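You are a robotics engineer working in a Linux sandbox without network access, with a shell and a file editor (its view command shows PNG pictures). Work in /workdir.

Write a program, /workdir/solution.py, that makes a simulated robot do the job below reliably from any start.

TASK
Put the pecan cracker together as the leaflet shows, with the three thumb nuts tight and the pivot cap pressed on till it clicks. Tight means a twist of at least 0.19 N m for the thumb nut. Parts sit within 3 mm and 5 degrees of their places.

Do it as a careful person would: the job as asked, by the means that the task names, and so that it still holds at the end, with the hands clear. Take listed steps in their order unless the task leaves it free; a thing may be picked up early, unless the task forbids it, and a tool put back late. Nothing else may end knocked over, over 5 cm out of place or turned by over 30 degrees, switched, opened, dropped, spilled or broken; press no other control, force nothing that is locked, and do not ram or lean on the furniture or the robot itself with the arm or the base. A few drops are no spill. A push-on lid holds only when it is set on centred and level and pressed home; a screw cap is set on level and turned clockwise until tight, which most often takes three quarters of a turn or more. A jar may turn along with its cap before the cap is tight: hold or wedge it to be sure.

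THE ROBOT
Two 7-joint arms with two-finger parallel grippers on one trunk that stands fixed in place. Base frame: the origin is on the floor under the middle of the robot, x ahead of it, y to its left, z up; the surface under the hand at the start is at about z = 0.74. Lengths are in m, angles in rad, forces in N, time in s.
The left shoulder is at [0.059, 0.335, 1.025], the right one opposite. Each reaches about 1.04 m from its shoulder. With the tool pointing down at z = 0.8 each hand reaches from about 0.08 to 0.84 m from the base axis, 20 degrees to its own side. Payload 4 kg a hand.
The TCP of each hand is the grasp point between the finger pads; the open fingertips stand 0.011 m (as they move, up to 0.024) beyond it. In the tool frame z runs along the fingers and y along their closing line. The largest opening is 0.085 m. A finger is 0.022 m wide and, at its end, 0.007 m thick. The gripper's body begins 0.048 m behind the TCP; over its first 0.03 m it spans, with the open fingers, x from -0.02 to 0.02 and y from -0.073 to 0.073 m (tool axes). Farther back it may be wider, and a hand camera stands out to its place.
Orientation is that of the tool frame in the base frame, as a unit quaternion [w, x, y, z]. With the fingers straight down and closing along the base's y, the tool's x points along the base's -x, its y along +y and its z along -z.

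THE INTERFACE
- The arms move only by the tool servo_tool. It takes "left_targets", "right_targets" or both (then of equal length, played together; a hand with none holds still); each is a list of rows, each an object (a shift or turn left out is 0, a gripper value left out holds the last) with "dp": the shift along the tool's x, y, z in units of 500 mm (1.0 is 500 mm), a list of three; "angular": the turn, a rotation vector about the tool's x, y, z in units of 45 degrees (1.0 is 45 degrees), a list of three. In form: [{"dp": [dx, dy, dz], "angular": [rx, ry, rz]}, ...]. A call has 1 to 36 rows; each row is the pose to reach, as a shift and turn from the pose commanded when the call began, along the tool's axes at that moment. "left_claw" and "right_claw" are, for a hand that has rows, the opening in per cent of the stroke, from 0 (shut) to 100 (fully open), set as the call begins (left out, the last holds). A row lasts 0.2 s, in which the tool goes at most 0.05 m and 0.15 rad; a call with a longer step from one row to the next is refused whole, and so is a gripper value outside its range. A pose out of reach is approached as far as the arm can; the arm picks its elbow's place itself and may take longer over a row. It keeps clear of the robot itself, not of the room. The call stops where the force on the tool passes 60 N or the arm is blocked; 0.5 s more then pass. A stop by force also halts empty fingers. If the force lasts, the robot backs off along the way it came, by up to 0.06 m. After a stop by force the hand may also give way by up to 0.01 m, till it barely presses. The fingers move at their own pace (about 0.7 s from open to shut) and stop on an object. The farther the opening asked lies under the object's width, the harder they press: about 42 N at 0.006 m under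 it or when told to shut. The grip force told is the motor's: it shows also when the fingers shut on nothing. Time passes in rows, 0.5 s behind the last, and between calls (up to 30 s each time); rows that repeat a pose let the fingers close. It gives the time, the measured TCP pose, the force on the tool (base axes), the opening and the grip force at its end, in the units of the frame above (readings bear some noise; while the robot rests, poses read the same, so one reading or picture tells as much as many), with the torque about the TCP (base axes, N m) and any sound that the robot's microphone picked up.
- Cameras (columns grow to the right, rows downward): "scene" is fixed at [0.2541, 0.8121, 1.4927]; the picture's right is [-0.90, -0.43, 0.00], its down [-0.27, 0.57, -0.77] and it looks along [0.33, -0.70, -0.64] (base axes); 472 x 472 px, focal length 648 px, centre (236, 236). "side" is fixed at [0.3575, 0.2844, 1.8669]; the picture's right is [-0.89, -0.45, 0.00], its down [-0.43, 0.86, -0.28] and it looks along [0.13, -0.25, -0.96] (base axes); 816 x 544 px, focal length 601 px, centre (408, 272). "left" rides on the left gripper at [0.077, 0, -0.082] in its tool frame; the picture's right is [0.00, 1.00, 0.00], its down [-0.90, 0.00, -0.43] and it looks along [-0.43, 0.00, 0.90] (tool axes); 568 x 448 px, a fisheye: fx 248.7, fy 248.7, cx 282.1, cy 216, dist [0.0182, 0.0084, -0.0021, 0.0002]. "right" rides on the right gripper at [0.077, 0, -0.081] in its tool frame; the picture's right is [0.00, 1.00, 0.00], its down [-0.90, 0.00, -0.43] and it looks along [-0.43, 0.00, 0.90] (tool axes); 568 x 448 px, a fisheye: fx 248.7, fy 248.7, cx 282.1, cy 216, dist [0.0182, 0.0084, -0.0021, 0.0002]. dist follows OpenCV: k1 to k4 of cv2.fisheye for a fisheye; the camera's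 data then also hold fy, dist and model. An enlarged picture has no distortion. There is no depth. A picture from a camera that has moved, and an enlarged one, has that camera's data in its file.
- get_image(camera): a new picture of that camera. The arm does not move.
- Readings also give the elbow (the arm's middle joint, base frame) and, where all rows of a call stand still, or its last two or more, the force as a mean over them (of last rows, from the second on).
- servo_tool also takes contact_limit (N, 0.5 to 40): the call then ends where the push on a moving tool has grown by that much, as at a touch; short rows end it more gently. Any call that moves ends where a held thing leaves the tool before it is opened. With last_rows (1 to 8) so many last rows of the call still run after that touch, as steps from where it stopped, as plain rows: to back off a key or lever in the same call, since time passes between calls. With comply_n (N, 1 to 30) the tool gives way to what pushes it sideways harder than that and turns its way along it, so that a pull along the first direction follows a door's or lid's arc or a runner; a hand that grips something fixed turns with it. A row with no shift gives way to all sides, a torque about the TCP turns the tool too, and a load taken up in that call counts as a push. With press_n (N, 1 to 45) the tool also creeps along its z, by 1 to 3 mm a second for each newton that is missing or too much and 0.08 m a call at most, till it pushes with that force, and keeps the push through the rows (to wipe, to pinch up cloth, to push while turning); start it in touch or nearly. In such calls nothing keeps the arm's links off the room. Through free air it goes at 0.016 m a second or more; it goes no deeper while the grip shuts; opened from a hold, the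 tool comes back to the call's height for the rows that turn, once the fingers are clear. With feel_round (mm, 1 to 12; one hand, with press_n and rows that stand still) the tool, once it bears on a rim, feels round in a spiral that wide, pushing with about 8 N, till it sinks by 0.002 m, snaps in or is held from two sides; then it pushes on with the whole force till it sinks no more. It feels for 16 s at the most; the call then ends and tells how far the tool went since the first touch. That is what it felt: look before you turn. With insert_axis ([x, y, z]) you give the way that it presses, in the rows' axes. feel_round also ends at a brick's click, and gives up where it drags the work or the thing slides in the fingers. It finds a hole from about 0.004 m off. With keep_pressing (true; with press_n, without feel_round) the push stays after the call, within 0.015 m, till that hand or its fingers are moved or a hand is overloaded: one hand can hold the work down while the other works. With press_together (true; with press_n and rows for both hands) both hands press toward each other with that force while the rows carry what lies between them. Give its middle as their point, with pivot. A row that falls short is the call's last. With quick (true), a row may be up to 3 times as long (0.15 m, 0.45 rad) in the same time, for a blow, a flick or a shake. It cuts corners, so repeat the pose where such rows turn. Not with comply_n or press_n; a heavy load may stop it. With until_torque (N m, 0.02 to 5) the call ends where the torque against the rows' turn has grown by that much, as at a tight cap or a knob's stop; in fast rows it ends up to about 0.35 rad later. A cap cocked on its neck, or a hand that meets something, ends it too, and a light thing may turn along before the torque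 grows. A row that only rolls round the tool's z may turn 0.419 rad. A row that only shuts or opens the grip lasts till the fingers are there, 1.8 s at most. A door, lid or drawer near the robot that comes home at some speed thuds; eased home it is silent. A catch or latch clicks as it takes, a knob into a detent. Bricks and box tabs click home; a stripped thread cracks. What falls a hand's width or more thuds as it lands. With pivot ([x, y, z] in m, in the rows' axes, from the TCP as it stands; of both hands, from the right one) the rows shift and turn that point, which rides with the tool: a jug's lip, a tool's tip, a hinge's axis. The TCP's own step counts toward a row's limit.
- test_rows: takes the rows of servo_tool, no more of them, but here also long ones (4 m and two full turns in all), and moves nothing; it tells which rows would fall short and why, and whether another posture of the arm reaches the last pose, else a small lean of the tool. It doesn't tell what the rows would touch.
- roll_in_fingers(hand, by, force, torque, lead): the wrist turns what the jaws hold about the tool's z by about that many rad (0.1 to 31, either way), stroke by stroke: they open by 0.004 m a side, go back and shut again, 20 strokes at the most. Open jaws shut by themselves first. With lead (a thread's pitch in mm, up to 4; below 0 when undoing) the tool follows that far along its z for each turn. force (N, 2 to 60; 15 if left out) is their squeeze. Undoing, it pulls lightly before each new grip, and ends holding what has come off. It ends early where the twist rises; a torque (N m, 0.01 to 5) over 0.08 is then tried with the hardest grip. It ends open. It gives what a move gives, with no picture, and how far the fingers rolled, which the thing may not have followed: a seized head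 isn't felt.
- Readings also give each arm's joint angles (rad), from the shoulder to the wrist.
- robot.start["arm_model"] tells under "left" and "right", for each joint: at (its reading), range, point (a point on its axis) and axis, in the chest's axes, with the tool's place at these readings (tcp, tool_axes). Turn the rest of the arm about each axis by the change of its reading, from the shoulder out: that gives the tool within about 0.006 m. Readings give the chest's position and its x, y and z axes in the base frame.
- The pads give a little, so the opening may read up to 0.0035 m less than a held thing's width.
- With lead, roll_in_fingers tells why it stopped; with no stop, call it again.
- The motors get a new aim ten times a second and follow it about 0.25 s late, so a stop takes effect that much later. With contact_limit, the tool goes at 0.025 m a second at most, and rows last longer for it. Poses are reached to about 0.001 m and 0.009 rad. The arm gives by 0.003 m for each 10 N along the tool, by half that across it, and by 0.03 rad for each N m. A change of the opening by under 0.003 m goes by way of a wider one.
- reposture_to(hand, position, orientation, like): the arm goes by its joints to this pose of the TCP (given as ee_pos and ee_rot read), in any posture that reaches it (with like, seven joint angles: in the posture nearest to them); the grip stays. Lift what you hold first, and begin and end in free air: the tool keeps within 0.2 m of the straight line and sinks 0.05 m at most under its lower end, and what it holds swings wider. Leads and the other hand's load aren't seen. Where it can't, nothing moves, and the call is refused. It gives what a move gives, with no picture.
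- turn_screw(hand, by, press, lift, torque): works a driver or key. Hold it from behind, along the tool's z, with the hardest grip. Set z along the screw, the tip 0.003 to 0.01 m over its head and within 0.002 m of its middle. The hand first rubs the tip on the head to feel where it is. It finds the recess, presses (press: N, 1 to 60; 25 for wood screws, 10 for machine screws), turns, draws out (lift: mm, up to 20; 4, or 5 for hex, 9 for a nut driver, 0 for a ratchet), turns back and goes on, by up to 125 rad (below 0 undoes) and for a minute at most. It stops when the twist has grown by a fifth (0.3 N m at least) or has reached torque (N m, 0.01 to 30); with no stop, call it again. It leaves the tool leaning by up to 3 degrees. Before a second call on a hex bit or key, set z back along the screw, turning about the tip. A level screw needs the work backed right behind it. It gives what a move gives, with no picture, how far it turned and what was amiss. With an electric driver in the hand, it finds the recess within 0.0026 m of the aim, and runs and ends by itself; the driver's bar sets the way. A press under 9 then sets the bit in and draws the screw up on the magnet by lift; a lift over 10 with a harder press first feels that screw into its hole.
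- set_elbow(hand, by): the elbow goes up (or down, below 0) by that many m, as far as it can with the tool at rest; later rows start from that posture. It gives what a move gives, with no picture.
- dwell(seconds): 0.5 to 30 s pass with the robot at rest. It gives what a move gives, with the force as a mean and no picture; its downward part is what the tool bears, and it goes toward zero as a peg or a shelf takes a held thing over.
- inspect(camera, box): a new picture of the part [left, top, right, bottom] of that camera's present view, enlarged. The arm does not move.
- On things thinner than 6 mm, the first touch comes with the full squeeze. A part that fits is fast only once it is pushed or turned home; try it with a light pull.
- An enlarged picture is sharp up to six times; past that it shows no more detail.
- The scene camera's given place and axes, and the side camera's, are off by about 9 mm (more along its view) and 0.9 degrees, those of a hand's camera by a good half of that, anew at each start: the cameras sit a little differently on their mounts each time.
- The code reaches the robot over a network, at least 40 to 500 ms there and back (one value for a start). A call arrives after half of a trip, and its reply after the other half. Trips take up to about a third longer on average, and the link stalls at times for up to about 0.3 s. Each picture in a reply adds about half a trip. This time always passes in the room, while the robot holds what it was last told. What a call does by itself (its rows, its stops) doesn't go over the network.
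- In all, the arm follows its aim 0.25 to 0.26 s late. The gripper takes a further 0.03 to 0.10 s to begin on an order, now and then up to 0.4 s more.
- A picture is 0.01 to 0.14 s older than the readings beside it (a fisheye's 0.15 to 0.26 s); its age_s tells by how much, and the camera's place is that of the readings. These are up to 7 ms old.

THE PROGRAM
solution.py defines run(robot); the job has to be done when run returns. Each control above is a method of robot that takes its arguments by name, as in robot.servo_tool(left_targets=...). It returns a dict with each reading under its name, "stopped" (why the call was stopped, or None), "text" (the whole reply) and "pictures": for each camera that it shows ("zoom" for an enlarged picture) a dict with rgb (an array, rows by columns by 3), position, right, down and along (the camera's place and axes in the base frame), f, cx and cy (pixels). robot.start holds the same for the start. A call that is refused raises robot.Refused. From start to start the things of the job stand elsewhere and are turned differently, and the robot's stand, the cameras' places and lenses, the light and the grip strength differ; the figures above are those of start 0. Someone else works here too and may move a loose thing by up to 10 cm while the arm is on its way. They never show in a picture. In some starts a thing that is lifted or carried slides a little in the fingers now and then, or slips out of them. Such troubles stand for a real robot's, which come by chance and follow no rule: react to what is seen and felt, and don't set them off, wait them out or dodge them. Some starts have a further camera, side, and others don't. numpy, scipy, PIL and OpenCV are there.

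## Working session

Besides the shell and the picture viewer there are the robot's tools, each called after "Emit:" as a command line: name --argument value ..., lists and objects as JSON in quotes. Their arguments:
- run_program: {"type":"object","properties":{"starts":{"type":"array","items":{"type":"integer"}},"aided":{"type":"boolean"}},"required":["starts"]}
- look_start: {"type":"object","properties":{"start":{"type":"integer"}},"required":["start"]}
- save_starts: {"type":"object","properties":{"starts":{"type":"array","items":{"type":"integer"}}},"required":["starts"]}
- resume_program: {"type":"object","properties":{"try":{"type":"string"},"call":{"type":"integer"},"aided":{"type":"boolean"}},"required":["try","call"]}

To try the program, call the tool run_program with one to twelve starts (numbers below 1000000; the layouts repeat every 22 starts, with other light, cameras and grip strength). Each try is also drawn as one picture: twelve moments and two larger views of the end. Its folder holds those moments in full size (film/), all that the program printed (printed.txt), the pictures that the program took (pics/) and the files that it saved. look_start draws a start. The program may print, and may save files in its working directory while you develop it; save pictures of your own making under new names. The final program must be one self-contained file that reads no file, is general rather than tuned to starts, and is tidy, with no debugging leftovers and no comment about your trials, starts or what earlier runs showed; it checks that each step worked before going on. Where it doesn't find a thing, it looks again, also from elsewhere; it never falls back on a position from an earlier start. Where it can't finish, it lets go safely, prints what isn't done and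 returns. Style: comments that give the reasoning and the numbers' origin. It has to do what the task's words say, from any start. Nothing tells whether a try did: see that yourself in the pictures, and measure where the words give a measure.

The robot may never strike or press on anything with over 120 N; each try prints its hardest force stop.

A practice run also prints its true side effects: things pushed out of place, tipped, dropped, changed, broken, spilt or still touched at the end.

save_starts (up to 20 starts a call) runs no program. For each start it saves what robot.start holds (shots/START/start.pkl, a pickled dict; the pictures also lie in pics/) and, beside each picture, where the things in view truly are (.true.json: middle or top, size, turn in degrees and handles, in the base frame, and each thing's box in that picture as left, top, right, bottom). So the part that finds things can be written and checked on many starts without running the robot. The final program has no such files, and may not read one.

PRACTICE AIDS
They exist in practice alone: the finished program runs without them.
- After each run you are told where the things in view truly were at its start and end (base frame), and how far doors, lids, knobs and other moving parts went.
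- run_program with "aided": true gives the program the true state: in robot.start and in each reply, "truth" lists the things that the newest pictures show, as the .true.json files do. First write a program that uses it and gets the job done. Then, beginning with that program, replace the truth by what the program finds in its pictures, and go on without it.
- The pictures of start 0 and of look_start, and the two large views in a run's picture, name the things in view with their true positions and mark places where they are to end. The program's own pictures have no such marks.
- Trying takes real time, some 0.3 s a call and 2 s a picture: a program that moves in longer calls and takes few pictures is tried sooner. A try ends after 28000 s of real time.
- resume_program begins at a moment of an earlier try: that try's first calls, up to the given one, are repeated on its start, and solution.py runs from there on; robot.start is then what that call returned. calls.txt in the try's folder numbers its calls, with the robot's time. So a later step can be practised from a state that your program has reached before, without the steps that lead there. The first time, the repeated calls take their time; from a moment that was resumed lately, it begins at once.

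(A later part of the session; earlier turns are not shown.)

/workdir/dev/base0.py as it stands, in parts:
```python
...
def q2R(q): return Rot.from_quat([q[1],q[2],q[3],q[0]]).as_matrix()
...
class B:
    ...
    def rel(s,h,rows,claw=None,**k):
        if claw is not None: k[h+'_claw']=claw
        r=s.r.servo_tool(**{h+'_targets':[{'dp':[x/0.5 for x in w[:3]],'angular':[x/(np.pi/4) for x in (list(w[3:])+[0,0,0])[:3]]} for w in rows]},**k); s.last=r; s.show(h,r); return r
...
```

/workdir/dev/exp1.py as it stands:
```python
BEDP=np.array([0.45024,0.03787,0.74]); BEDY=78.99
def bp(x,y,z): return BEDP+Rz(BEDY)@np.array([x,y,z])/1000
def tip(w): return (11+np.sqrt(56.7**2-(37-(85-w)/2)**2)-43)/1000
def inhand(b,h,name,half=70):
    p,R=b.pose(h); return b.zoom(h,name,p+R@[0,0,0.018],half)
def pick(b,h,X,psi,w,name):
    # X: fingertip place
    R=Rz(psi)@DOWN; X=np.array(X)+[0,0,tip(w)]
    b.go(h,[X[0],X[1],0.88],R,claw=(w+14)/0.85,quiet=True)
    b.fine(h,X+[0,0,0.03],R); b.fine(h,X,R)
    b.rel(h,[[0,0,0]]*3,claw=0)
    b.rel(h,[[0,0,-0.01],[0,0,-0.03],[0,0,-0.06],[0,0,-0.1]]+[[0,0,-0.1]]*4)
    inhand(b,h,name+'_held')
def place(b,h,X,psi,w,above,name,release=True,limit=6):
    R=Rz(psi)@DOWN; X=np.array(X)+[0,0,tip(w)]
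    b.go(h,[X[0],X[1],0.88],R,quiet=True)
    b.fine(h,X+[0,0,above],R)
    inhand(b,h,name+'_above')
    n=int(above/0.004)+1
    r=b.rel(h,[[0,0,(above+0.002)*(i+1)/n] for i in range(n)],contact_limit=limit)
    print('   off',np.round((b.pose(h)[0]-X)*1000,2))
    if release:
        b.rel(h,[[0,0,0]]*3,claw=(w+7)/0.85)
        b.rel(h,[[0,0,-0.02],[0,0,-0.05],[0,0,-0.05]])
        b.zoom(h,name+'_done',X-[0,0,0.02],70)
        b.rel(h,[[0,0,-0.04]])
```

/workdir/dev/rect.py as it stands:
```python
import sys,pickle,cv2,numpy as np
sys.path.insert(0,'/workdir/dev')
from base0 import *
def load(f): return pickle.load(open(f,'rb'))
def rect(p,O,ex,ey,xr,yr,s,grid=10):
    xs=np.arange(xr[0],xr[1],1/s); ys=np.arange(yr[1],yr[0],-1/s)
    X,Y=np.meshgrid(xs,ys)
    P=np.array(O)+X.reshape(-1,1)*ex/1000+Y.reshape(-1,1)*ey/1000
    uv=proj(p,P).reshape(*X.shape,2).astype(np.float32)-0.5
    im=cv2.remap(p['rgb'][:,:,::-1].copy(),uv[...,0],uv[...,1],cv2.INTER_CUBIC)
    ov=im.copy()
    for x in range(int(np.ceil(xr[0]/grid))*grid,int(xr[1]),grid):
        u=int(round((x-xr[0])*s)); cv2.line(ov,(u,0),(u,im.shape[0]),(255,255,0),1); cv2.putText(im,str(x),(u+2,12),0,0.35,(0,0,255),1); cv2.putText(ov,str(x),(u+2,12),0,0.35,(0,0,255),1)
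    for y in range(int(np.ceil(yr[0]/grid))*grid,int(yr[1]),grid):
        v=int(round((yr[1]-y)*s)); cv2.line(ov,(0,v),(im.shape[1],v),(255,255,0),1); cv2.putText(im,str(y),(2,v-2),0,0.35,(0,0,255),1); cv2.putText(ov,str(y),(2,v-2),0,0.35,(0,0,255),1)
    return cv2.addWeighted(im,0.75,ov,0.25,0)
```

```bash
cd /workdir; cat runs/009_start21/printed.txt
```

```text
t 4.1 left [0.5009, 0.1998, 0.9005] [-0.001, 0.708, -0.706, -0.002] F [-0.4, 0.5, -0.6] T [0.02, -0.01, 0.0] op 0.0851 0.0 stop None q [0.082, 0.532, -0.305, 1.674, 0.19, 0.965, 1.114]
d [0. 0. 0.] err [ 0.   0.  -0.1] [0. 0. 0.] [0.082, 0.532, -0.305, 1.674, 0.19, 0.965, 1.114]
d [0. 0. 0.] err [ 0.   0.  -0.1] [0. 0. 0.] [0.082, 0.532, -0.305, 1.674, 0.19, 0.965, 1.114]
d [0.3 0.  0. ] err [-0.3  0.  -0.1] [0. 0. 0.] [0.082, 0.532, -0.305, 1.674, 0.19, 0.965, 1.114]
d [0.3 0.  0. ] err [-0.6  0.  -0.1] [0. 0. 0.] [0.082, 0.532, -0.305, 1.674, 0.19, 0.965, 1.114]
d [0.3 0.  0. ] err [-0.9  0.  -0.1] [0. 0. 0.] [0.082, 0.532, -0.305, 1.674, 0.19, 0.965, 1.114]
d [0.3 0.  0. ] err [-1.2  0.  -0.1] [0. 0. 0.] [0.082, 0.532, -0.305, 1.674, 0.19, 0.965, 1.114]
d [0.3 0.  0. ] err [-0.5  0.5 -0.2] [0. 0. 0.] [0.08, 0.534, -0.305, 1.672, 0.19, 0.967, 1.114]
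d [0.3 0.  0. ] err [-0.2 -0.4 -1.3] [0. 0. 0.] [0.084, 0.538, -0.304, 1.67, 0.19, 0.965, 1.112]
d [0.3 0.  0. ] err [-0.5 -0.4 -1.2] [0. 0. 0.] [0.084, 0.538, -0.304, 1.67, 0.19, 0.965, 1.112]
d [0.3 0.  0. ] err [-0.3  0.8 -0.3] [0. 0. 0.] [0.08, 0.536, -0.305, 1.669, 0.19, 0.969, 1.115]
d [-0.3  0.   0. ] err [-0.   0.8 -0.4] [0. 0. 0.] [0.08, 0.536, -0.305, 1.669, 0.19, 0.969, 1.115]
d [-0.3  0.   0. ] err [-0.9  0.3 -1.3] [0. 0. 0.] [0.082, 0.536, -0.304, 1.674, 0.19, 0.965, 1.114]
d [-0.3  0.   0. ] err [-0.6  0.3 -1.2] [0. 0. 0.] [0.082, 0.536, -0.304, 1.674, 0.19, 0.965, 1.114]
d [-0.3  0.   0. ] err [-0.3  0.3 -1.3] [0. 0. 0.] [0.082, 0.536, -0.304, 1.674, 0.19, 0.965, 1.114]
d [-0.3  0.   0. ] err [ 0.   0.3 -1.3] [0. 0. 0.] [0.082, 0.536, -0.304, 1.674, 0.19, 0.965, 1.114]
d [-0.3  0.   0. ] err [-0.6 -0.2 -0.2] [0. 0. 0.] [0.082, 0.532, -0.305, 1.674, 0.19, 0.965, 1.112]
d [-0.3  0.   0. ] err [-0.3 -0.2 -0.3] [0. 0. 0.] [0.082, 0.532, -0.305, 1.674, 0.19, 0.965, 1.112]
d [-0.3  0.   0. ] err [-0.8 -0.5 -0.3] [0. 0. 0.] [0.082, 0.531, -0.305, 1.677, 0.19, 0.965, 1.112]
d [0.  0.3 0. ] err [-0.8 -0.8 -0.4] [0. 0. 0.] [0.082, 0.531, -0.305, 1.677, 0.19, 0.965, 1.112]
d [0.  0.3 0. ] err [-0.2  0.2 -0.1] [0. 0. 0.] [0.08, 0.532, -0.305, 1.676, 0.19, 0.965, 1.114]
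d [0.  0.3 0. ] err [-0.3 -0.1 -0.1] [0. 0. 0.] [0.08, 0.532, -0.305, 1.676, 0.19, 0.965, 1.114]
d [0.  0.3 0. ] err [-0.3 -0.4 -0.1] [0. 0. 0.] [0.08, 0.532, -0.305, 1.676, 0.19, 0.965, 1.114]
d [0.  0.3 0. ] err [-0.9  0.1 -0.2] [0. 0. 0.] [0.079, 0.531, -0.305, 1.679, 0.188, 0.963, 1.115]
d [0.  0.3 0. ] err [-0.7  0.1 -1.2] [0. 0. 0.] [0.079, 0.532, -0.305, 1.681, 0.19, 0.962, 1.115]
d [ 0.  0. -1.] err [-1.5 -0.5 -1. ] [0. 0. 0.] [0.08, 0.532, -0.305, 1.684, 0.19, 0.958, 1.114]
d [ 0.  0. -1.] err [-0.7 -0.3 -1.2] [0. 0. 0.] [0.079, 0.534, -0.304, 1.682, 0.19, 0.956, 1.114]
d [ 0.  0. -1.] err [-0.7 -0.  -1.3] [0. 0. 0.] [0.079, 0.536, -0.304, 1.684, 0.192, 0.953, 1.114]
d [ 0.  0. -1.] err [-0.7 -0.2 -1.2] [0. 0. 0.] [0.079, 0.538, -0.304, 1.686, 0.192, 0.951, 1.114]
d [  0.   0. -10.] err [-0.8  0.5 -0.8] [0. 0. 0.] [0.08, 0.552, -0.3, 1.7, 0.199, 0.923, 1.108]
d [  0.   0. -10.] err [-1.4  0.3 -0. ] [0. 0. 0.] [0.084, 0.564, -0.297, 1.714, 0.204, 0.899, 1.103]
d [  0.   0. -10.] err [-1.1 -0.2 -0.1] [0. 0. 0.] [0.089, 0.579, -0.291, 1.723, 0.211, 0.873, 1.096]
d [ 0.  0. 10.] err [-0.4  0.4 -0.9] [0. 0. 0.] [0.084, 0.565, -0.297, 1.71, 0.206, 0.897, 1.103]
d [ 0.  0. 10.] err [-0.4 -0.4 -0.9] [0. 0. 0.] [0.082, 0.552, -0.302, 1.698, 0.199, 0.923, 1.107]
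d [ 0.  0. 10.] err [-1.   0.8 -0.5] [0. 0. 0.] [0.075, 0.536, -0.305, 1.686, 0.194, 0.951, 1.114]
d [  0.   0. -10.] err [-1.1  0.8 -0.3] [0. 0. 0.] [0.079, 0.55, -0.302, 1.7, 0.199, 0.925, 1.108]
d [  0.   0. -10.] err [-1.3  0.3  0.1] [0. 0. 0.] [0.084, 0.564, -0.298, 1.712, 0.206, 0.899, 1.101]
d [  0.   0. -10.] err [-1.2 -0.  -0.5] [0. 0. 0.] [0.086, 0.579, -0.295, 1.724, 0.213, 0.871, 1.096]
d [ 0.  0. 10.] err [-0.4 -0.   0.2] [0. 0. 0.] [0.082, 0.565, -0.3, 1.709, 0.206, 0.899, 1.101]
d [ 0.  0. 10.] err [ 0.1 -0.1 -0.4] [0. 0. 0.] [0.079, 0.552, -0.304, 1.696, 0.201, 0.925, 1.107]
d [ 0.  0. 10.] err [-0.2  0.2 -0.6] [0. 0. 0.] [0.077, 0.538, -0.309, 1.682, 0.195, 0.953, 1.112]
d [  0.   0. -40.] err [-0.6 -0.3 -1. ] [0. 0. 0.] [0.089, 0.599, -0.291, 1.733, 0.222, 0.845, 1.087]
d [0. 0. 0.] err [-0.8 -0.1 -0.5] [-0.  0. -1.] [0.089, 0.597, -0.291, 1.735, 0.222, 0.845, 1.087]
d [0. 0. 0.] err [-0.9 -0.2 -0.6] [-0.  0. -1.] [0.089, 0.597, -0.291, 1.735, 0.222, 0.845, 1.087]
d [0. 0. 0.] err [-0.9 -0.2 -0.6] [-0.  0. -1.] [0.089, 0.597, -0.291, 1.735, 0.222, 0.845, 1.087]
d [ 0.  0. 40.] err [-0.9  0.5 -0.7] [-0.  0. -1.] [0.073, 0.538, -0.312, 1.686, 0.197, 0.951, 1.11]
d [0. 0. 0.] err [-0.6  0.4 -1.1] [-0.  0. -1.] [0.073, 0.538, -0.312, 1.684, 0.197, 0.951, 1.11]
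d [0. 0. 0.] err [-0.6  0.4 -1. ] [-0.  0. -1.] [0.073, 0.538, -0.312, 1.686, 0.197, 0.951, 1.11]
d [0. 0. 0.] err [-0.6  0.4 -1. ] [-0.  0. -1.] [0.073, 0.538, -0.312, 1.686, 0.197, 0.951, 1.11]
```

```bash
cd /workdir; python3 - <<'E'
import sys; sys.path.insert(0,'dev')
from rect import *
import glob
M=[]
for f in sorted(glob.glob('runs/008_start21/*.pkl'))+sorted(glob.glob('runs/007_start21/bed[0-3][048].pkl')):
    p=load(f); R=q2R(p['rot']); A=np.array([p['right'],p['down'],p['along']]).T
    T=R.T@A; 
    if not M: T0=T
    M.append(T)
    print(f[-14:],np.round(Rot.from_matrix(T@T0.T).as_rotvec()*1000,1),np.round(R.T@(p['position']-p['tcp'])*1000,2),p['age_s'])
print(T0)
E
cat runs/008_start21/calls.txt | tail -12
cat dev/base0.py dev/exp1.py > solution.py; cat >> solution.py <<'E'
def run(robot):
    b=B(robot); h='left'
    def rep(r):
        print('   z above seat',round((r[h+'_ee_pos'][2]-bp(0,0,46)[2]-tip(26))*1000,1))
    rep(b.last)
    r=b.rel(h,[[0,0,0]]*10,press_n=5); rep(r)
    for i in range(14):
        r=b.rel(h,[[0,0,0,0,0,0.1*k] for k in range(1,4)]+[[0,0,0,0,0,0.3]]*2,press_n=4) if i<6 else None
        if r: rep(r)
    b.rel(h,[[0,0,0]]*3,claw=40)
    inhand(b,h,'a')
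    b.rel(h,[[0,0,0,0,0,-0.3*k] for k in range(1,11)])
    inhand(b,h,'b')
    b.rel(h,[[0,0,0]]*3,claw=0)
    for i in range(10):
        r=b.rel(h,[[0,0,0,0,0,0.1*k] for k in range(1,4)]+[[0,0,0,0,0,0.3]]*2,press_n=4)
        rep(r)
    b.rel(h,[[0,0,0]]*3,claw=40)
    inhand(b,h,'c')
E
```

```text
/anv_above.pkl [-0. -0.  0.] [ 77.37   0.89 -80.89] 0.216
1/anv_done.pkl [-0.2  0.8  0.3] [ 77.49   0.39 -80.96] 0.227
1/anv_held.pkl [-1.3  1.5  0.9] [ 76.57  -0.83 -81.07] 0.238
/nut_above.pkl [-0.7  3.7 -1.5] [ 76.97  -0.95 -81.44] 0.216
1/nut_held.pkl [-0.4  2.   0.3] [ 76.29  -0.72 -81.61] 0.209
t21/nut_on.pkl [-0.6  4.1 -1.8] [ 76.92  -0.86 -81.74] 0.238
/nut_roll0.pkl [-0.9  2.8 -0.6] [ 76.8   -0.71 -81.28] 0.237
/nut_roll1.pkl [-1.   3.  -0.6] [ 76.8   -0.71 -81.28] 0.233
/nut_roll2.pkl [-1.   3.  -0.6] [ 76.8   -0.71 -81.28] 0.226
rt21/bed00.pkl [-0.2  1.4 -0.6] [ 76.16   0.19 -81.55] 0.214
rt21/bed04.pkl [ 0.3  0.8 -0.1] [ 76.63   0.45 -80.97] 0.232
rt21/bed08.pkl [ 0.9  2.6 -0.7] [ 76.48  -0.22 -81.46] 0.224
rt21/bed10.pkl [ 1.2  2.6 -0.8] [ 76.38  -0.29 -81.54] 0.215
rt21/bed14.pkl [-0.9  4.  -0.2] [ 76.52  -0.65 -81.64] 0.213
rt21/bed18.pkl [-0.2  3.5 -1.7] [ 76.49  -0.89 -81.18] 0.22
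rt21/bed20.pkl [-1.4  2.5  1.4] [ 77.29  -0.63 -81.49] 0.224
rt21/bed24.pkl [-2.9  1.7 -0.6] [ 77.53  -0.49 -81.15] 0.236
rt21/bed28.pkl [-2.4  2.2  1.3] [ 77.45  -0.33 -81.54] 0.224
rt21/bed30.pkl [-2.4  2.4  1.4] [ 77.38  -0.33 -81.73] 0.228
rt21/bed34.pkl [-0.4  0.1  0. ] [ 77.99   0.54 -80.92] 0.206
rt21/bed38.pkl [0.1 0.1 0.3] [ 77.56   0.68 -81.61] 0.221
[[ 1.63748811e-04 -9.01846591e-01 -4.31966001e-01]
 [ 1.00001186e+00  3.79044943e-04 -4.55649069e-04]
 [ 5.86348588e-04 -4.32035037e-01  9.01918082e-01]]
60 110.1 s servo_tool
61 111.5 s servo_tool
62 112.9 s servo_tool
63 113.1 s inspect
64 114.8 s servo_tool
65 115.0 s inspect
66 145.3 s roll_in_fingers
67 145.6 s inspect
68 147.9 s roll_in_fingers
69 148.2 s inspect
70 150.7 s roll_in_fingers
71 150.9 s inspect
```

Emit:
resume_program --try "008_start21" --call 65 --aided true

```text
start 21: the program ran to its end; ended at 154 s after 24 calls; force stops 0; side effects: none; picture: runs/010_start21/film.png
truly, at the start (base frame, m): cracker bed middle [0.45, 0.038, 0.769], turned 79.0 degrees; anvil block middle [0.711, 0.075, 0.753], turned -89.0 degrees; ram middle [0.697, 0.241, 0.76], turned -37.0 degrees; keeper plate middle [0.784, 0.229, 0.745], turned -27.0 degrees; cracker lever middle [0.728, -0.129, 0.76], turned -164.0 degrees; connecting bar middle [0.621, 0.062, 0.745], turned -174.0 degrees; shell guard middle [0.578, 0.286, 0.76], turned -120.0 degrees; thumb nut middle [0.745, -0.4, 0.747], turned 119.0 degrees; thumb nut middle [0.412, -0.254, 0.747], turned -97.0 degrees; thumb nut middle [0.697, -0.007, 0.747], turned -21.0 degrees; pivot cap middle [0.744, -0.291, 0.748], turned 109.0 degrees; parts tray middle [0.55, -0.29, 0.745], turned -90.0 degrees
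truly, at the end (base frame, m): cracker bed middle [0.45, 0.038, 0.769], turned 79.0 degrees; anvil block middle [0.418, -0.065, 0.767], turned 79.0 degrees; ram middle [0.697, 0.241, 0.76], turned -37.0 degrees; keeper plate middle [0.784, 0.229, 0.745], turned -27.0 degrees; cracker lever middle [0.728, -0.129, 0.76], turned -164.0 degrees; connecting bar middle [0.621, 0.062, 0.745], turned -174.0 degrees; shell guard middle [0.578, 0.286, 0.76], turned -120.0 degrees; thumb nut middle [0.745, -0.4, 0.747], turned 119.0 degrees; thumb nut middle [0.412, -0.254, 0.747], turned -97.0 degrees; thumb nut middle [0.416, -0.071, 0.793], turned 126.0 degrees; pivot cap middle [0.744, -0.291, 0.748], turned 109.0 degrees; parts tray middle [0.55, -0.29, 0.745], turned -90.0 degrees
45 0.0 stop None q [1.323, 0.927, 0.899, 1.511, -0.791, 1.091, -0.405]
t 133.8 left [0.4179, -0.0706, 0.815] [0.001, 0.997, 0.079, -0.001] F [-1.3, 3.3, 0.2] T [0.04, 0.01, 0.01] op 0.0255 37.8 stop None q [1.323, 0.927, 0.897, 1.51, -0.785, 1.093, -0.405]
t 135.6 left [0.418, -0.071, 0.8149] [0.001, 0.998, -0.071, -0.002] F [-1.8, 2.8, 4.6] T [-0.01, 0.02, 0.0] op 0.0255 37.7 stop None q [1.286, 0.901, 0.82, 1.503, -0.721, 1.059, -0.15]
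   z above seat 4.7
t 137.3 left [0.418, -0.0714, 0.8149] [0.001, 0.976, -0.22, -0.002] F [-2.1, 0.8, 3.8] T [0.03, 0.04, 0.01] op 0.0255 38.1 stop None q [1.248, 0.876, 0.738, 1.499, -0.653, 1.028, 0.103]
   z above seat 4.7
t 139.1 left [0.4177, -0.0718, 0.8148] [0.0, 0.932, -0.362, -0.001] F [-2.4, 0.2, 3.2] T [0.06, 0.05, 0.03] op 0.0255 37.7 stop None q [1.21, 0.852, 0.658, 1.497, -0.583, 0.995, 0.349]
   z above seat 4.6
t 140.9 left [0.4172, -0.0722, 0.8147] [0.002, 0.866, -0.499, 0.0] F [-1.8, 0.4, 4.1] T [-0.01, 0.03, 0.01] op 0.0255 37.9 stop None q [1.164, 0.829, 0.571, 1.499, -0.511, 0.963, 0.6]
   z above seat 4.5
t 142.6 left [0.4168, -0.0724, 0.8147] [0.002, 0.784, -0.62, 0.0] F [-2.3, 1.8, 4.5] T [0.02, -0.01, 0.03] op 0.0255 37.9 stop None q [1.119, 0.813, 0.485, 1.496, -0.438, 0.942, 0.838]
   z above seat 4.5
t 144.4 left [0.4163, -0.0723, 0.8146] [-0.003, -0.681, 0.733, 0.001] F [-4.1, 1.7, 4.2] T [0.01, -0.1, 0.05] op 0.0255 37.5 stop None q [1.068, 0.799, 0.396, 1.492, -0.361, 0.923, 1.082]
   z above seat 4.4
t 146.2 left [0.4159, -0.0722, 0.8146] [-0.003, -0.563, 0.826, 0.0] F [-3.1, 2.4, 4.8] T [0.01, -0.03, 0.03] op 0.0255 37.8 stop None q [1.019, 0.789, 0.307, 1.492, -0.283, 0.906, 1.323]
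   z above seat 4.4
t 147.9 left [0.4155, -0.0721, 0.8144] [-0.004, -0.436, 0.9, 0.0] F [-4.3, 1.8, 3.2] T [-0.09, -0.06, 0.02] op 0.0255 38.0 stop None q [0.967, 0.782, 0.216, 1.491, -0.204, 0.895, 1.559]
   z above seat 4.2
t 149.7 left [0.4152, -0.0718, 0.8143] [-0.004, -0.297, 0.955, 0.001] F [-5.2, 1.1, 3.5] T [0.08, 0.21, 0.05] op 0.0255 38.1 stop None q [0.915, 0.778, 0.127, 1.489, -0.124, 0.887, 1.794]
   z above seat 4.1
t 151.5 left [0.4152, -0.0712, 0.8142] [-0.004, -0.149, 0.989, 0.0] F [-5.4, 3.5, 4.8] T [0.13, 0.08, 0.03] op 0.0255 37.6 stop None q [0.86, 0.778, 0.037, 1.485, -0.04, 0.883, 2.033]
   z above seat 4.0
t 153.5 left [0.4152, -0.0712, 0.8142] [-0.004, -0.149, 0.989, 0.0] F [0.1, -0.1, -0.6] T [0.01, -0.03, 0.01] op 0.0345 0.2 stop None q [0.86, 0.777, 0.037, 1.485, -0.04, 0.885, 2.032]
```

```bash
cd /workdir; ls; ls dev runs out | head -120; cat dev/base0.py; cat dev/exp1.py
```

```text
dev
out
pics
runs
shots
solution.py
start0
dev:
base0.py
em.py
exp1.py
geo.py
mont.py
pk.py
rect.py

out:
bed1.pkl
bed2.pkl
bed3.pkl
bed4.pkl
m1.png
m2.png
m3.png

runs:
003_start0
004_start0
005_start0
006_start21
007_start21
008_start21
009_start21
010_start21
import numpy as np, cv2, pickle
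from scipy.spatial.transform import Rotation as Rot
def q2R(q): return Rot.from_quat([q[1],q[2],q[3],q[0]]).as_matrix()
def R2q(R):
    q=Rot.from_matrix(R).as_quat(); return [q[3],q[0],q[1],q[2]]
DOWN=np.diag([-1.,1,-1])
def Rz(a): return Rot.from_euler('z',a,degrees=True).as_matrix()
def Ry(a): return Rot.from_euler('y',a,degrees=True).as_matrix()
def Rx(a): return Rot.from_euler('x',a,degrees=True).as_matrix()
def proj(pic,X):
    X=np.atleast_2d(X)-pic['position']
    x,y,z=X@pic['right'],X@pic['down'],X@pic['along']
    if pic.get('model')=='fisheye':
        r=np.hypot(x,y)+1e-12; th=np.arctan2(r,z); k=pic['dist']
        td=th*(1+k[0]*th**2+k[1]*th**4+k[2]*th**6+k[3]*th**8)
        return np.c_[pic['cx']+pic['f']*td*x/r,pic['cy']+pic['fy']*td*y/r]
    return np.c_[pic['cx']+pic['f']*x/z,pic['cy']+pic['f']*y/z]
class B:
    def __init__(s,robot):
        s.r=robot; st=robot.start
        s.P={h:np.array(st[h+'_ee_pos']) for h in('left','right')}
        s.Q={h:q2R(st[h+'_ee_rot']) for h in('left','right')}
        s.last=st; s.n=0
    def pose(s,h): return np.array(s.last[h+'_ee_pos']),q2R(s.last[h+'_ee_rot'])
    def split(s,h,p,R):
        z=R[:,2]; ax=np.cross([0,0,-1],z); n=np.linalg.norm(ax)
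        t=ax/n*np.arctan2(n,-z[2]) if n>1e-9 else np.zeros(3)
        Y=Rot.from_rotvec(-t).as_matrix()@R@DOWN.T
        psi=np.arctan2(Y[1,0],Y[0,0])
        sg=1 if h=='left' else -1
        dead=np.arctan2(p[1]-0.335*sg,p[0]-0.06)-sg*0.4
        return t,dead+(psi-dead)%(2*np.pi)
    def go(s,h,p,R=None,step=0.045,hold=0,claw=None,quiet=False,**k):
        p0,R0=s.pose(h)
        p=np.array(p,float); R=R0 if R is None else R
        t0,a0=s.split(h,p0,R0); t1,a1=s.split(h,p,R)
        sg=1 if h=='left' else -1
        q7=s.last[h+'_joint angles'][6]
        # keep the turn that leaves joint 7 inside its range
        da=(np.arctan2(p[1]-0.335*sg,p[0]-0.06)-np.arctan2(p0[1]-0.335*sg,p0[0]-0.06))
        d=(a1-a0+np.pi)%(2*np.pi)-np.pi
        d=min((d,d+2*np.pi,d-2*np.pi),key=lambda x:max(0,abs(q7-sg*(x-da))-3.3)*100+abs(x))
        n=int(max(1,np.ceil(np.linalg.norm(p-p0)/step),np.ceil((abs(d)+np.linalg.norm(t1-t0))/0.14)))
        poses=[(p0+(p-p0)*u,Rot.from_rotvec(t0+(t1-t0)*u).as_matrix()@Rz(np.degrees(a0+d*u))@DOWN) for u in np.arange(1,n+1)/n]
        if claw is not None: k[h+'_claw']=claw
        pb,Rb=p0,R0
        while poses:
            ch,poses=poses[:20],poses[20:]
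            rows=[{'dp':list(Rb.T@(a-pb)/0.5),'angular':list(Rot.from_matrix(Rb.T@b).as_rotvec()/(np.pi/4))} for a,b in ch]
            if not poses: rows+=[rows[-1]]*hold
            r=s.r.servo_tool(**{h+'_targets':rows},**k); s.last=r
            pb,Rb=ch[-1]
            if r['stopped'] or 'out of reach' in r['text']: break
        if not quiet or r['stopped'] or 'out of reach' in r['text']: s.show(h,r)
        return r
    def rel(s,h,rows,claw=None,**k):
        if claw is not None: k[h+'_claw']=claw
        r=s.r.servo_tool(**{h+'_targets':[{'dp':[x/0.5 for x in w[:3]],'angular':[x/(np.pi/4) for x in (list(w[3:])+[0,0,0])[:3]]} for w in rows]},**k); s.last=r; s.show(h,r); return r
    def fine(s,h,p,R,tol=0.00015):
        for i in range(5):
            s.go(h,p,R,hold=2,quiet=True)
            p0,R0=s.pose(h)
            if np.linalg.norm(p0-p)<tol and np.linalg.norm(Rot.from_matrix(R0.T@R).as_rotvec())<0.003: break
        print('fine',i,np.round((p0-p)*1000,2),np.round(Rot.from_matrix(R0.T@R).as_rotvec(),4))
    def show(s,h,r):
        print('t',r['t'],h,r[h+'_ee_pos'],r[h+'_ee_rot'],'F',r[h+'_force'],'T',r[h+'_ft_torque'],'op',r[h+'_opening'],r[h+'_grip_force'],'stop',r['stopped'],'q',r[h+'_joint angles'])
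        for l in r['text'].split('\n'):
            if not l.startswith(('t:','left_','right_','chest')) and 'joints allow' not in l: print('      |',l)
    def pic(s,cam,name,box=None):
        r=s.r.get_image(camera=cam) if box is None else s.r.inspect(camera=cam,box=[int(round(b)) for b in box])
        p=list(r['pictures'].values())[0]
        p=dict(p); p['truth']=r.get('truth'); p['cam']=cam; p['box']=box
        if cam in('left','right'): p['tcp']=s.last[cam+'_ee_pos']; p['rot']=s.last[cam+'_ee_rot']
        pickle.dump(p,open(name+'.pkl','wb'))
        return p
    def zoom(s,h,name,X,half):
        # box round point X with given half size (px) in hand camera
        tcp=np.array(s.last[h+'_ee_pos']); R=q2R(s.last[h+'_ee_rot'])
        pic=dict(position=tcp+R@[0.077,0,-0.082],right=R@[0,1,0],down=R@[-0.903,0,-0.43],along=R@[-0.43,0,0.903],f=248.7,fy=248.7,cx=282.1,cy=216,dist=[0.0182,0.0084,-0.0021,0.0002],model='fisheye')
        u,v=proj(pic,X)[0]
        u=np.clip(u,half,568-half); v=np.clip(v,half,448-half)
        return s.pic(h,name,[u-half,v-half,u+half,v+half])
    def view(s,h,X,dist,yaw,tilt,name,half,ahead=12):
        # camera looks at X from dist, line of sight tilt deg off vertical (toward heading yaw); X lies 'ahead' deg above the picture centre
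        Rc=Rz(yaw)@Ry(-(tilt-25.4+ahead))@DOWN
        d=Rz(yaw)@Ry(-tilt)@np.array([0,0,-1.])
        cam=np.array(X)-d*dist
        tcp=cam-Rc@[0.077,0,-0.082]
        if tcp[2]<0.83: print('too low',name,tcp); return
        p=s.P[h].copy(); 
        s.go(h,tcp,Rc,hold=3)
        return s.zoom(h,name,X,half)
BEDP=np.array([0.45024,0.03787,0.74]); BEDY=78.99
def bp(x,y,z): return BEDP+Rz(BEDY)@np.array([x,y,z])/1000
def tip(w): return (11+np.sqrt(56.7**2-(37-(85-w)/2)**2)-43)/1000
def inhand(b,h,name,half=70):
    p,R=b.pose(h); return b.zoom(h,name,p+R@[0,0,0.018],half)
def pick(b,h,X,psi,w,name):
    # X: fingertip place
    R=Rz(psi)@DOWN; X=np.array(X)+[0,0,tip(w)]
    b.go(h,[X[0],X[1],0.88],R,claw=(w+14)/0.85,quiet=True)
    b.fine(h,X+[0,0,0.03],R); b.fine(h,X,R)
    b.rel(h,[[0,0,0]]*3,claw=0)
    b.rel(h,[[0,0,-0.01],[0,0,-0.03],[0,0,-0.06],[0,0,-0.1]]+[[0,0,-0.1]]*4)
    inhand(b,h,name+'_held')
def place(b,h,X,psi,w,above,name,release=True,limit=6):
    R=Rz(psi)@DOWN; X=np.array(X)+[0,0,tip(w)]
    b.go(h,[X[0],X[1],0.88],R,quiet=True)
    b.fine(h,X+[0,0,above],R)
    inhand(b,h,name+'_above')
    n=int(above/0.004)+1
    r=b.rel(h,[[0,0,(above+0.002)*(i+1)/n] for i in range(n)],contact_limit=limit)
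    print('   off',np.round((b.pose(h)[0]-X)*1000,2))
    if release:
        b.rel(h,[[0,0,0]]*3,claw=(w+7)/0.85)
        b.rel(h,[[0,0,-0.02],[0,0,-0.05],[0,0,-0.05]])
        b.zoom(h,name+'_done',X-[0,0,0.02],70)
        b.rel(h,[[0,0,-0.04]])
```

```bash
cd /workdir; cat runs/010_start21/printed.txt | cut -c1-600 | head -80; cat solution.py | tail -80
```

```text
   z above seat 12.2
t 115.5 left [0.4166, -0.0711, 0.8172] [0.001, 0.868, -0.497, -0.002] F [-4.3, 2.6, 3.9] T [0.07, 0.05, -0.06] op 0.0252 37.6 stop None q [0.993, 0.782, 0.265, 1.489, -0.241, 0.908, 0.387]
   z above seat 7.0
t 117.2 left [0.4166, -0.0712, 0.8172] [0.001, 0.783, -0.622, -0.003] F [-3.2, 1.7, 4.1] T [0.07, 0.0, 0.0] op 0.0252 37.9 stop None q [0.942, 0.778, 0.178, 1.482, -0.164, 0.902, 0.63]
   z above seat 7.0
t 119.0 left [0.4165, -0.0711, 0.8171] [-0.002, -0.681, 0.732, 0.001] F [-3.6, 2.5, 3.5] T [0.02, 0.03, 0.04] op 0.0252 37.6 stop None q [0.892, 0.773, 0.091, 1.484, -0.089, 0.89, 0.871]
   z above seat 6.9
t 120.8 left [0.4164, -0.071, 0.817] [-0.004, -0.566, 0.825, 0.0] F [-3.6, 3.3, 4.3] T [0.12, 0.08, 0.0] op 0.0252 38.2 stop None q [0.84, 0.773, 0.003, 1.485, -0.012, 0.883, 1.112]
   z above seat 6.8
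t 122.6 left [0.4163, -0.0711, 0.817] [-0.002, -0.435, 0.9, 0.001] F [-3.4, 2.5, 3.1] T [0.05, 0.06, -0.01] op 0.0252 38.2 stop None q [0.792, 0.778, -0.08, 1.48, 0.068, 0.888, 1.347]
   z above seat 6.8
t 124.4 left [0.4163, -0.071, 0.8169] [-0.004, -0.296, 0.955, 0.0] F [-2.8, 1.2, 2.7] T [0.02, 0.03, 0.01] op 0.0252 38.4 stop None q [0.74, 0.785, -0.169, 1.478, 0.145, 0.894, 1.59]
   z above seat 6.7
t 126.2 left [0.4162, -0.0709, 0.8168] [-0.004, -0.151, 0.988, -0.001] F [-4.2, 2.6, 3.9] T [0.01, 0.02, 0.05] op 0.0252 37.4 stop None q [0.691, 0.796, -0.253, 1.477, 0.22, 0.901, 1.827]
   z above seat 6.6
t 128.1 left [0.4162, -0.0708, 0.8168] [-0.003, -0.151, 0.988, -0.001] F [0.0, -0.3, -0.3] T [0.0, -0.02, -0.02] op 0.0345 0.0 stop None q [0.691, 0.794, -0.253, 1.478, 0.222, 0.899, 1.827]
t 131.8 left [0.4183, -0.0715, 0.8152] [0.004, 0.997, 0.081, 0.0] F [-0.6, -0.6, 0.2] T [-0.02, 0.0, -0.02] op 0.0345 0.0 stop None q [1.323, 0.927, 0.899, 1.511, -0.791, 1.091, -0.405]
t 133.8 left [0.4179, -0.0706, 0.815] [0.001, 0.997, 0.079, -0.001] F [-1.3, 3.3, 0.2] T [0.04, 0.01, 0.01] op 0.0255 37.8 stop None q [1.323, 0.927, 0.897, 1.51, -0.785, 1.093, -0.405]
t 135.6 left [0.418, -0.071, 0.8149] [0.001, 0.998, -0.071, -0.002] F [-1.8, 2.8, 4.6] T [-0.01, 0.02, 0.0] op 0.0255 37.7 stop None q [1.286, 0.901, 0.82, 1.503, -0.721, 1.059, -0.15]
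   z above seat 4.7
t 137.3 left [0.418, -0.0714, 0.8149] [0.001, 0.976, -0.22, -0.002] F [-2.1, 0.8, 3.8] T [0.03, 0.04, 0.01] op 0.0255 38.1 stop None q [1.248, 0.876, 0.738, 1.499, -0.653, 1.028, 0.103]
   z above seat 4.7
t 139.1 left [0.4177, -0.0718, 0.8148] [0.0, 0.932, -0.362, -0.001] F [-2.4, 0.2, 3.2] T [0.06, 0.05, 0.03] op 0.0255 37.7 stop None q [1.21, 0.852, 0.658, 1.497, -0.583, 0.995, 0.349]
   z above seat 4.6
t 140.9 left [0.4172, -0.0722, 0.8147] [0.002, 0.866, -0.499, 0.0] F [-1.8, 0.4, 4.1] T [-0.01, 0.03, 0.01] op 0.0255 37.9 stop None q [1.164, 0.829, 0.571, 1.499, -0.511, 0.963, 0.6]
   z above seat 4.5
t 142.6 left [0.4168, -0.0724, 0.8147] [0.002, 0.784, -0.62, 0.0] F [-2.3, 1.8, 4.5] T [0.02, -0.01, 0.03] op 0.0255 37.9 stop None q [1.119, 0.813, 0.485, 1.496, -0.438, 0.942, 0.838]
   z above seat 4.5
t 144.4 left [0.4163, -0.0723, 0.8146] [-0.003, -0.681, 0.733, 0.001] F [-4.1, 1.7, 4.2] T [0.01, -0.1, 0.05] op 0.0255 37.5 stop None q [1.068, 0.799, 0.396, 1.492, -0.361, 0.923, 1.082]
   z above seat 4.4
t 146.2 left [0.4159, -0.0722, 0.8146] [-0.003, -0.563, 0.826, 0.0] F [-3.1, 2.4, 4.8] T [0.01, -0.03, 0.03] op 0.0255 37.8 stop None q [1.019, 0.789, 0.307, 1.492, -0.283, 0.906, 1.323]
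   z above seat 4.4
t 147.9 left [0.4155, -0.0721, 0.8144] [-0.004, -0.436, 0.9, 0.0] F [-4.3, 1.8, 3.2] T [-0.09, -0.06, 0.02] op 0.0255 38.0 stop None q [0.967, 0.782, 0.216, 1.491, -0.204, 0.895, 1.559]
   z above seat 4.2
t 149.7 left [0.4152, -0.0718, 0.8143] [-0.004, -0.297, 0.955, 0.001] F [-5.2, 1.1, 3.5] T [0.08, 0.21, 0.05] op 0.0255 38.1 stop None q [0.915, 0.778, 0.127, 1.489, -0.124, 0.887, 1.794]
   z above seat 4.1
t 151.5 left [0.4152, -0.0712, 0.8142] [-0.004, -0.149, 0.989, 0.0] F [-5.4, 3.5, 4.8] T [0.13, 0.08, 0.03] op 0.0255 37.6 stop None q [0.86, 0.778, 0.037, 1.485, -0.04, 0.883, 2.033]
   z above seat 4.0
t 153.5 left [0.4152, -0.0712, 0.8142] [-0.004, -0.149, 0.989, 0.0] F [0.1, -0.1, -0.6] T [0.01, -0.03, 0.01] op 0.0345 0.2 stop None q [0.86, 0.777, 0.037, 1.485, -0.04, 0.885, 2.032]
        r=s.r.servo_tool(**{h+'_targets':[{'dp':[x/0.5 for x in w[:3]],'angular':[x/(np.pi/4) for x in (list(w[3:])+[0,0,0])[:3]]} for w in rows]},**k); s.last=r; s.show(h,r); return r
    def fine(s,h,p,R,tol=0.00015):
        for i in range(5):
            s.go(h,p,R,hold=2,quiet=True)
            p0,R0=s.pose(h)
            if np.linalg.norm(p0-p)<tol and np.linalg.norm(Rot.from_matrix(R0.T@R).as_rotvec())<0.003: break
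        print('fine',i,np.round((p0-p)*1000,2),np.round(Rot.from_matrix(R0.T@R).as_rotvec(),4))
    def show(s,h,r):
        print('t',r['t'],h,r[h+'_ee_pos'],r[h+'_ee_rot'],'F',r[h+'_force'],'T',r[h+'_ft_torque'],'op',r[h+'_opening'],r[h+'_grip_force'],'stop',r['stopped'],'q',r[h+'_joint angles'])
        for l in r['text'].split('\n'):
            if not l.startswith(('t:','left_','right_','chest')) and 'joints allow' not in l: print('      |',l)
    def pic(s,cam,name,box=None):
        r=s.r.get_image(camera=cam) if box is None else s.r.inspect(camera=cam,box=[int(round(b)) for b in box])
        p=list(r['pictures'].values())[0]
        p=dict(p); p['truth']=r.get('truth'); p['cam']=cam; p['box']=box
        if cam in('left','right'): p['tcp']=s.last[cam+'_ee_pos']; p['rot']=s.last[cam+'_ee_rot']
        pickle.dump(p,open(name+'.pkl','wb'))
        return p
    def zoom(s,h,name,X,half):
        # box round point X with given half size (px) in hand camera
        tcp=np.array(s.last[h+'_ee_pos']); R=q2R(s.last[h+'_ee_rot'])
        pic=dict(position=tcp+R@[0.077,0,-0.082],right=R@[0,1,0],down=R@[-0.903,0,-0.43],along=R@[-0.43,0,0.903],f=248.7,fy=248.7,cx=282.1,cy=216,dist=[0.0182,0.0084,-0.0021,0.0002],model='fisheye')
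        u,v=proj(pic,X)[0]
        u=np.clip(u,half,568-half); v=np.clip(v,half,448-half)
        return s.pic(h,name,[u-half,v-half,u+half,v+half])
    def view(s,h,X,dist,yaw,tilt,name,half,ahead=12):
        # camera looks at X from dist, line of sight tilt deg off vertical (toward heading yaw); X lies 'ahead' deg above the picture centre
        Rc=Rz(yaw)@Ry(-(tilt-25.4+ahead))@DOWN
        d=Rz(yaw)@Ry(-tilt)@np.array([0,0,-1.])
        cam=np.array(X)-d*dist
        tcp=cam-Rc@[0.077,0,-0.082]
        if tcp[2]<0.83: print('too low',name,tcp); return
        p=s.P[h].copy(); 
        s.go(h,tcp,Rc,hold=3)
        return s.zoom(h,name,X,half)
BEDP=np.array([0.45024,0.03787,0.74]); BEDY=78.99
def bp(x,y,z): return BEDP+Rz(BEDY)@np.array([x,y,z])/1000
def tip(w): return (11+np.sqrt(56.7**2-(37-(85-w)/2)**2)-43)/1000
def inhand(b,h,name,half=70):
    p,R=b.pose(h); return b.zoom(h,name,p+R@[0,0,0.018],half)
def pick(b,h,X,psi,w,name):
    # X: fingertip place
    R=Rz(psi)@DOWN; X=np.array(X)+[0,0,tip(w)]
    b.go(h,[X[0],X[1],0.88],R,claw=(w+14)/0.85,quiet=True)
    b.fine(h,X+[0,0,0.03],R); b.fine(h,X,R)
    b.rel(h,[[0,0,0]]*3,claw=0)
    b.rel(h,[[0,0,-0.01],[0,0,-0.03],[0,0,-0.06],[0,0,-0.1]]+[[0,0,-0.1]]*4)
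    inhand(b,h,name+'_held')
def place(b,h,X,psi,w,above,name,release=True,limit=6):
    R=Rz(psi)@DOWN; X=np.array(X)+[0,0,tip(w)]
    b.go(h,[X[0],X[1],0.88],R,quiet=True)
    b.fine(h,X+[0,0,above],R)
    inhand(b,h,name+'_above')
    n=int(above/0.004)+1
    r=b.rel(h,[[0,0,(above+0.002)*(i+1)/n] for i in range(n)],contact_limit=limit)
    print('   off',np.round((b.pose(h)[0]-X)*1000,2))
    if release:
        b.rel(h,[[0,0,0]]*3,claw=(w+7)/0.85)
        b.rel(h,[[0,0,-0.02],[0,0,-0.05],[0,0,-0.05]])
        b.zoom(h,name+'_done',X-[0,0,0.02],70)
        b.rel(h,[[0,0,-0.04]])
def run(robot):
    b=B(robot); h='left'
    def rep(r):
        print('   z above seat',round((r[h+'_ee_pos'][2]-bp(0,0,46)[2]-tip(26))*1000,1))
    rep(b.last)
    r=b.rel(h,[[0,0,0]]*10,press_n=5); rep(r)
    for i in range(14):
        r=b.rel(h,[[0,0,0,0,0,0.1*k] for k in range(1,4)]+[[0,0,0,0,0,0.3]]*2,press_n=4) if i<6 else None
        if r: rep(r)
    b.rel(h,[[0,0,0]]*3,claw=40)
    inhand(b,h,'a')
    b.rel(h,[[0,0,0,0,0,-0.3*k] for k in range(1,11)])
    inhand(b,h,'b')
    b.rel(h,[[0,0,0]]*3,claw=0)
    for i in range(10):
        r=b.rel(h,[[0,0,0,0,0,0.1*k] for k in range(1,4)]+[[0,0,0,0,0,0.3]]*2,press_n=4)
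        rep(r)
    b.rel(h,[[0,0,0]]*3,claw=40)
    inhand(b,h,'c')
```

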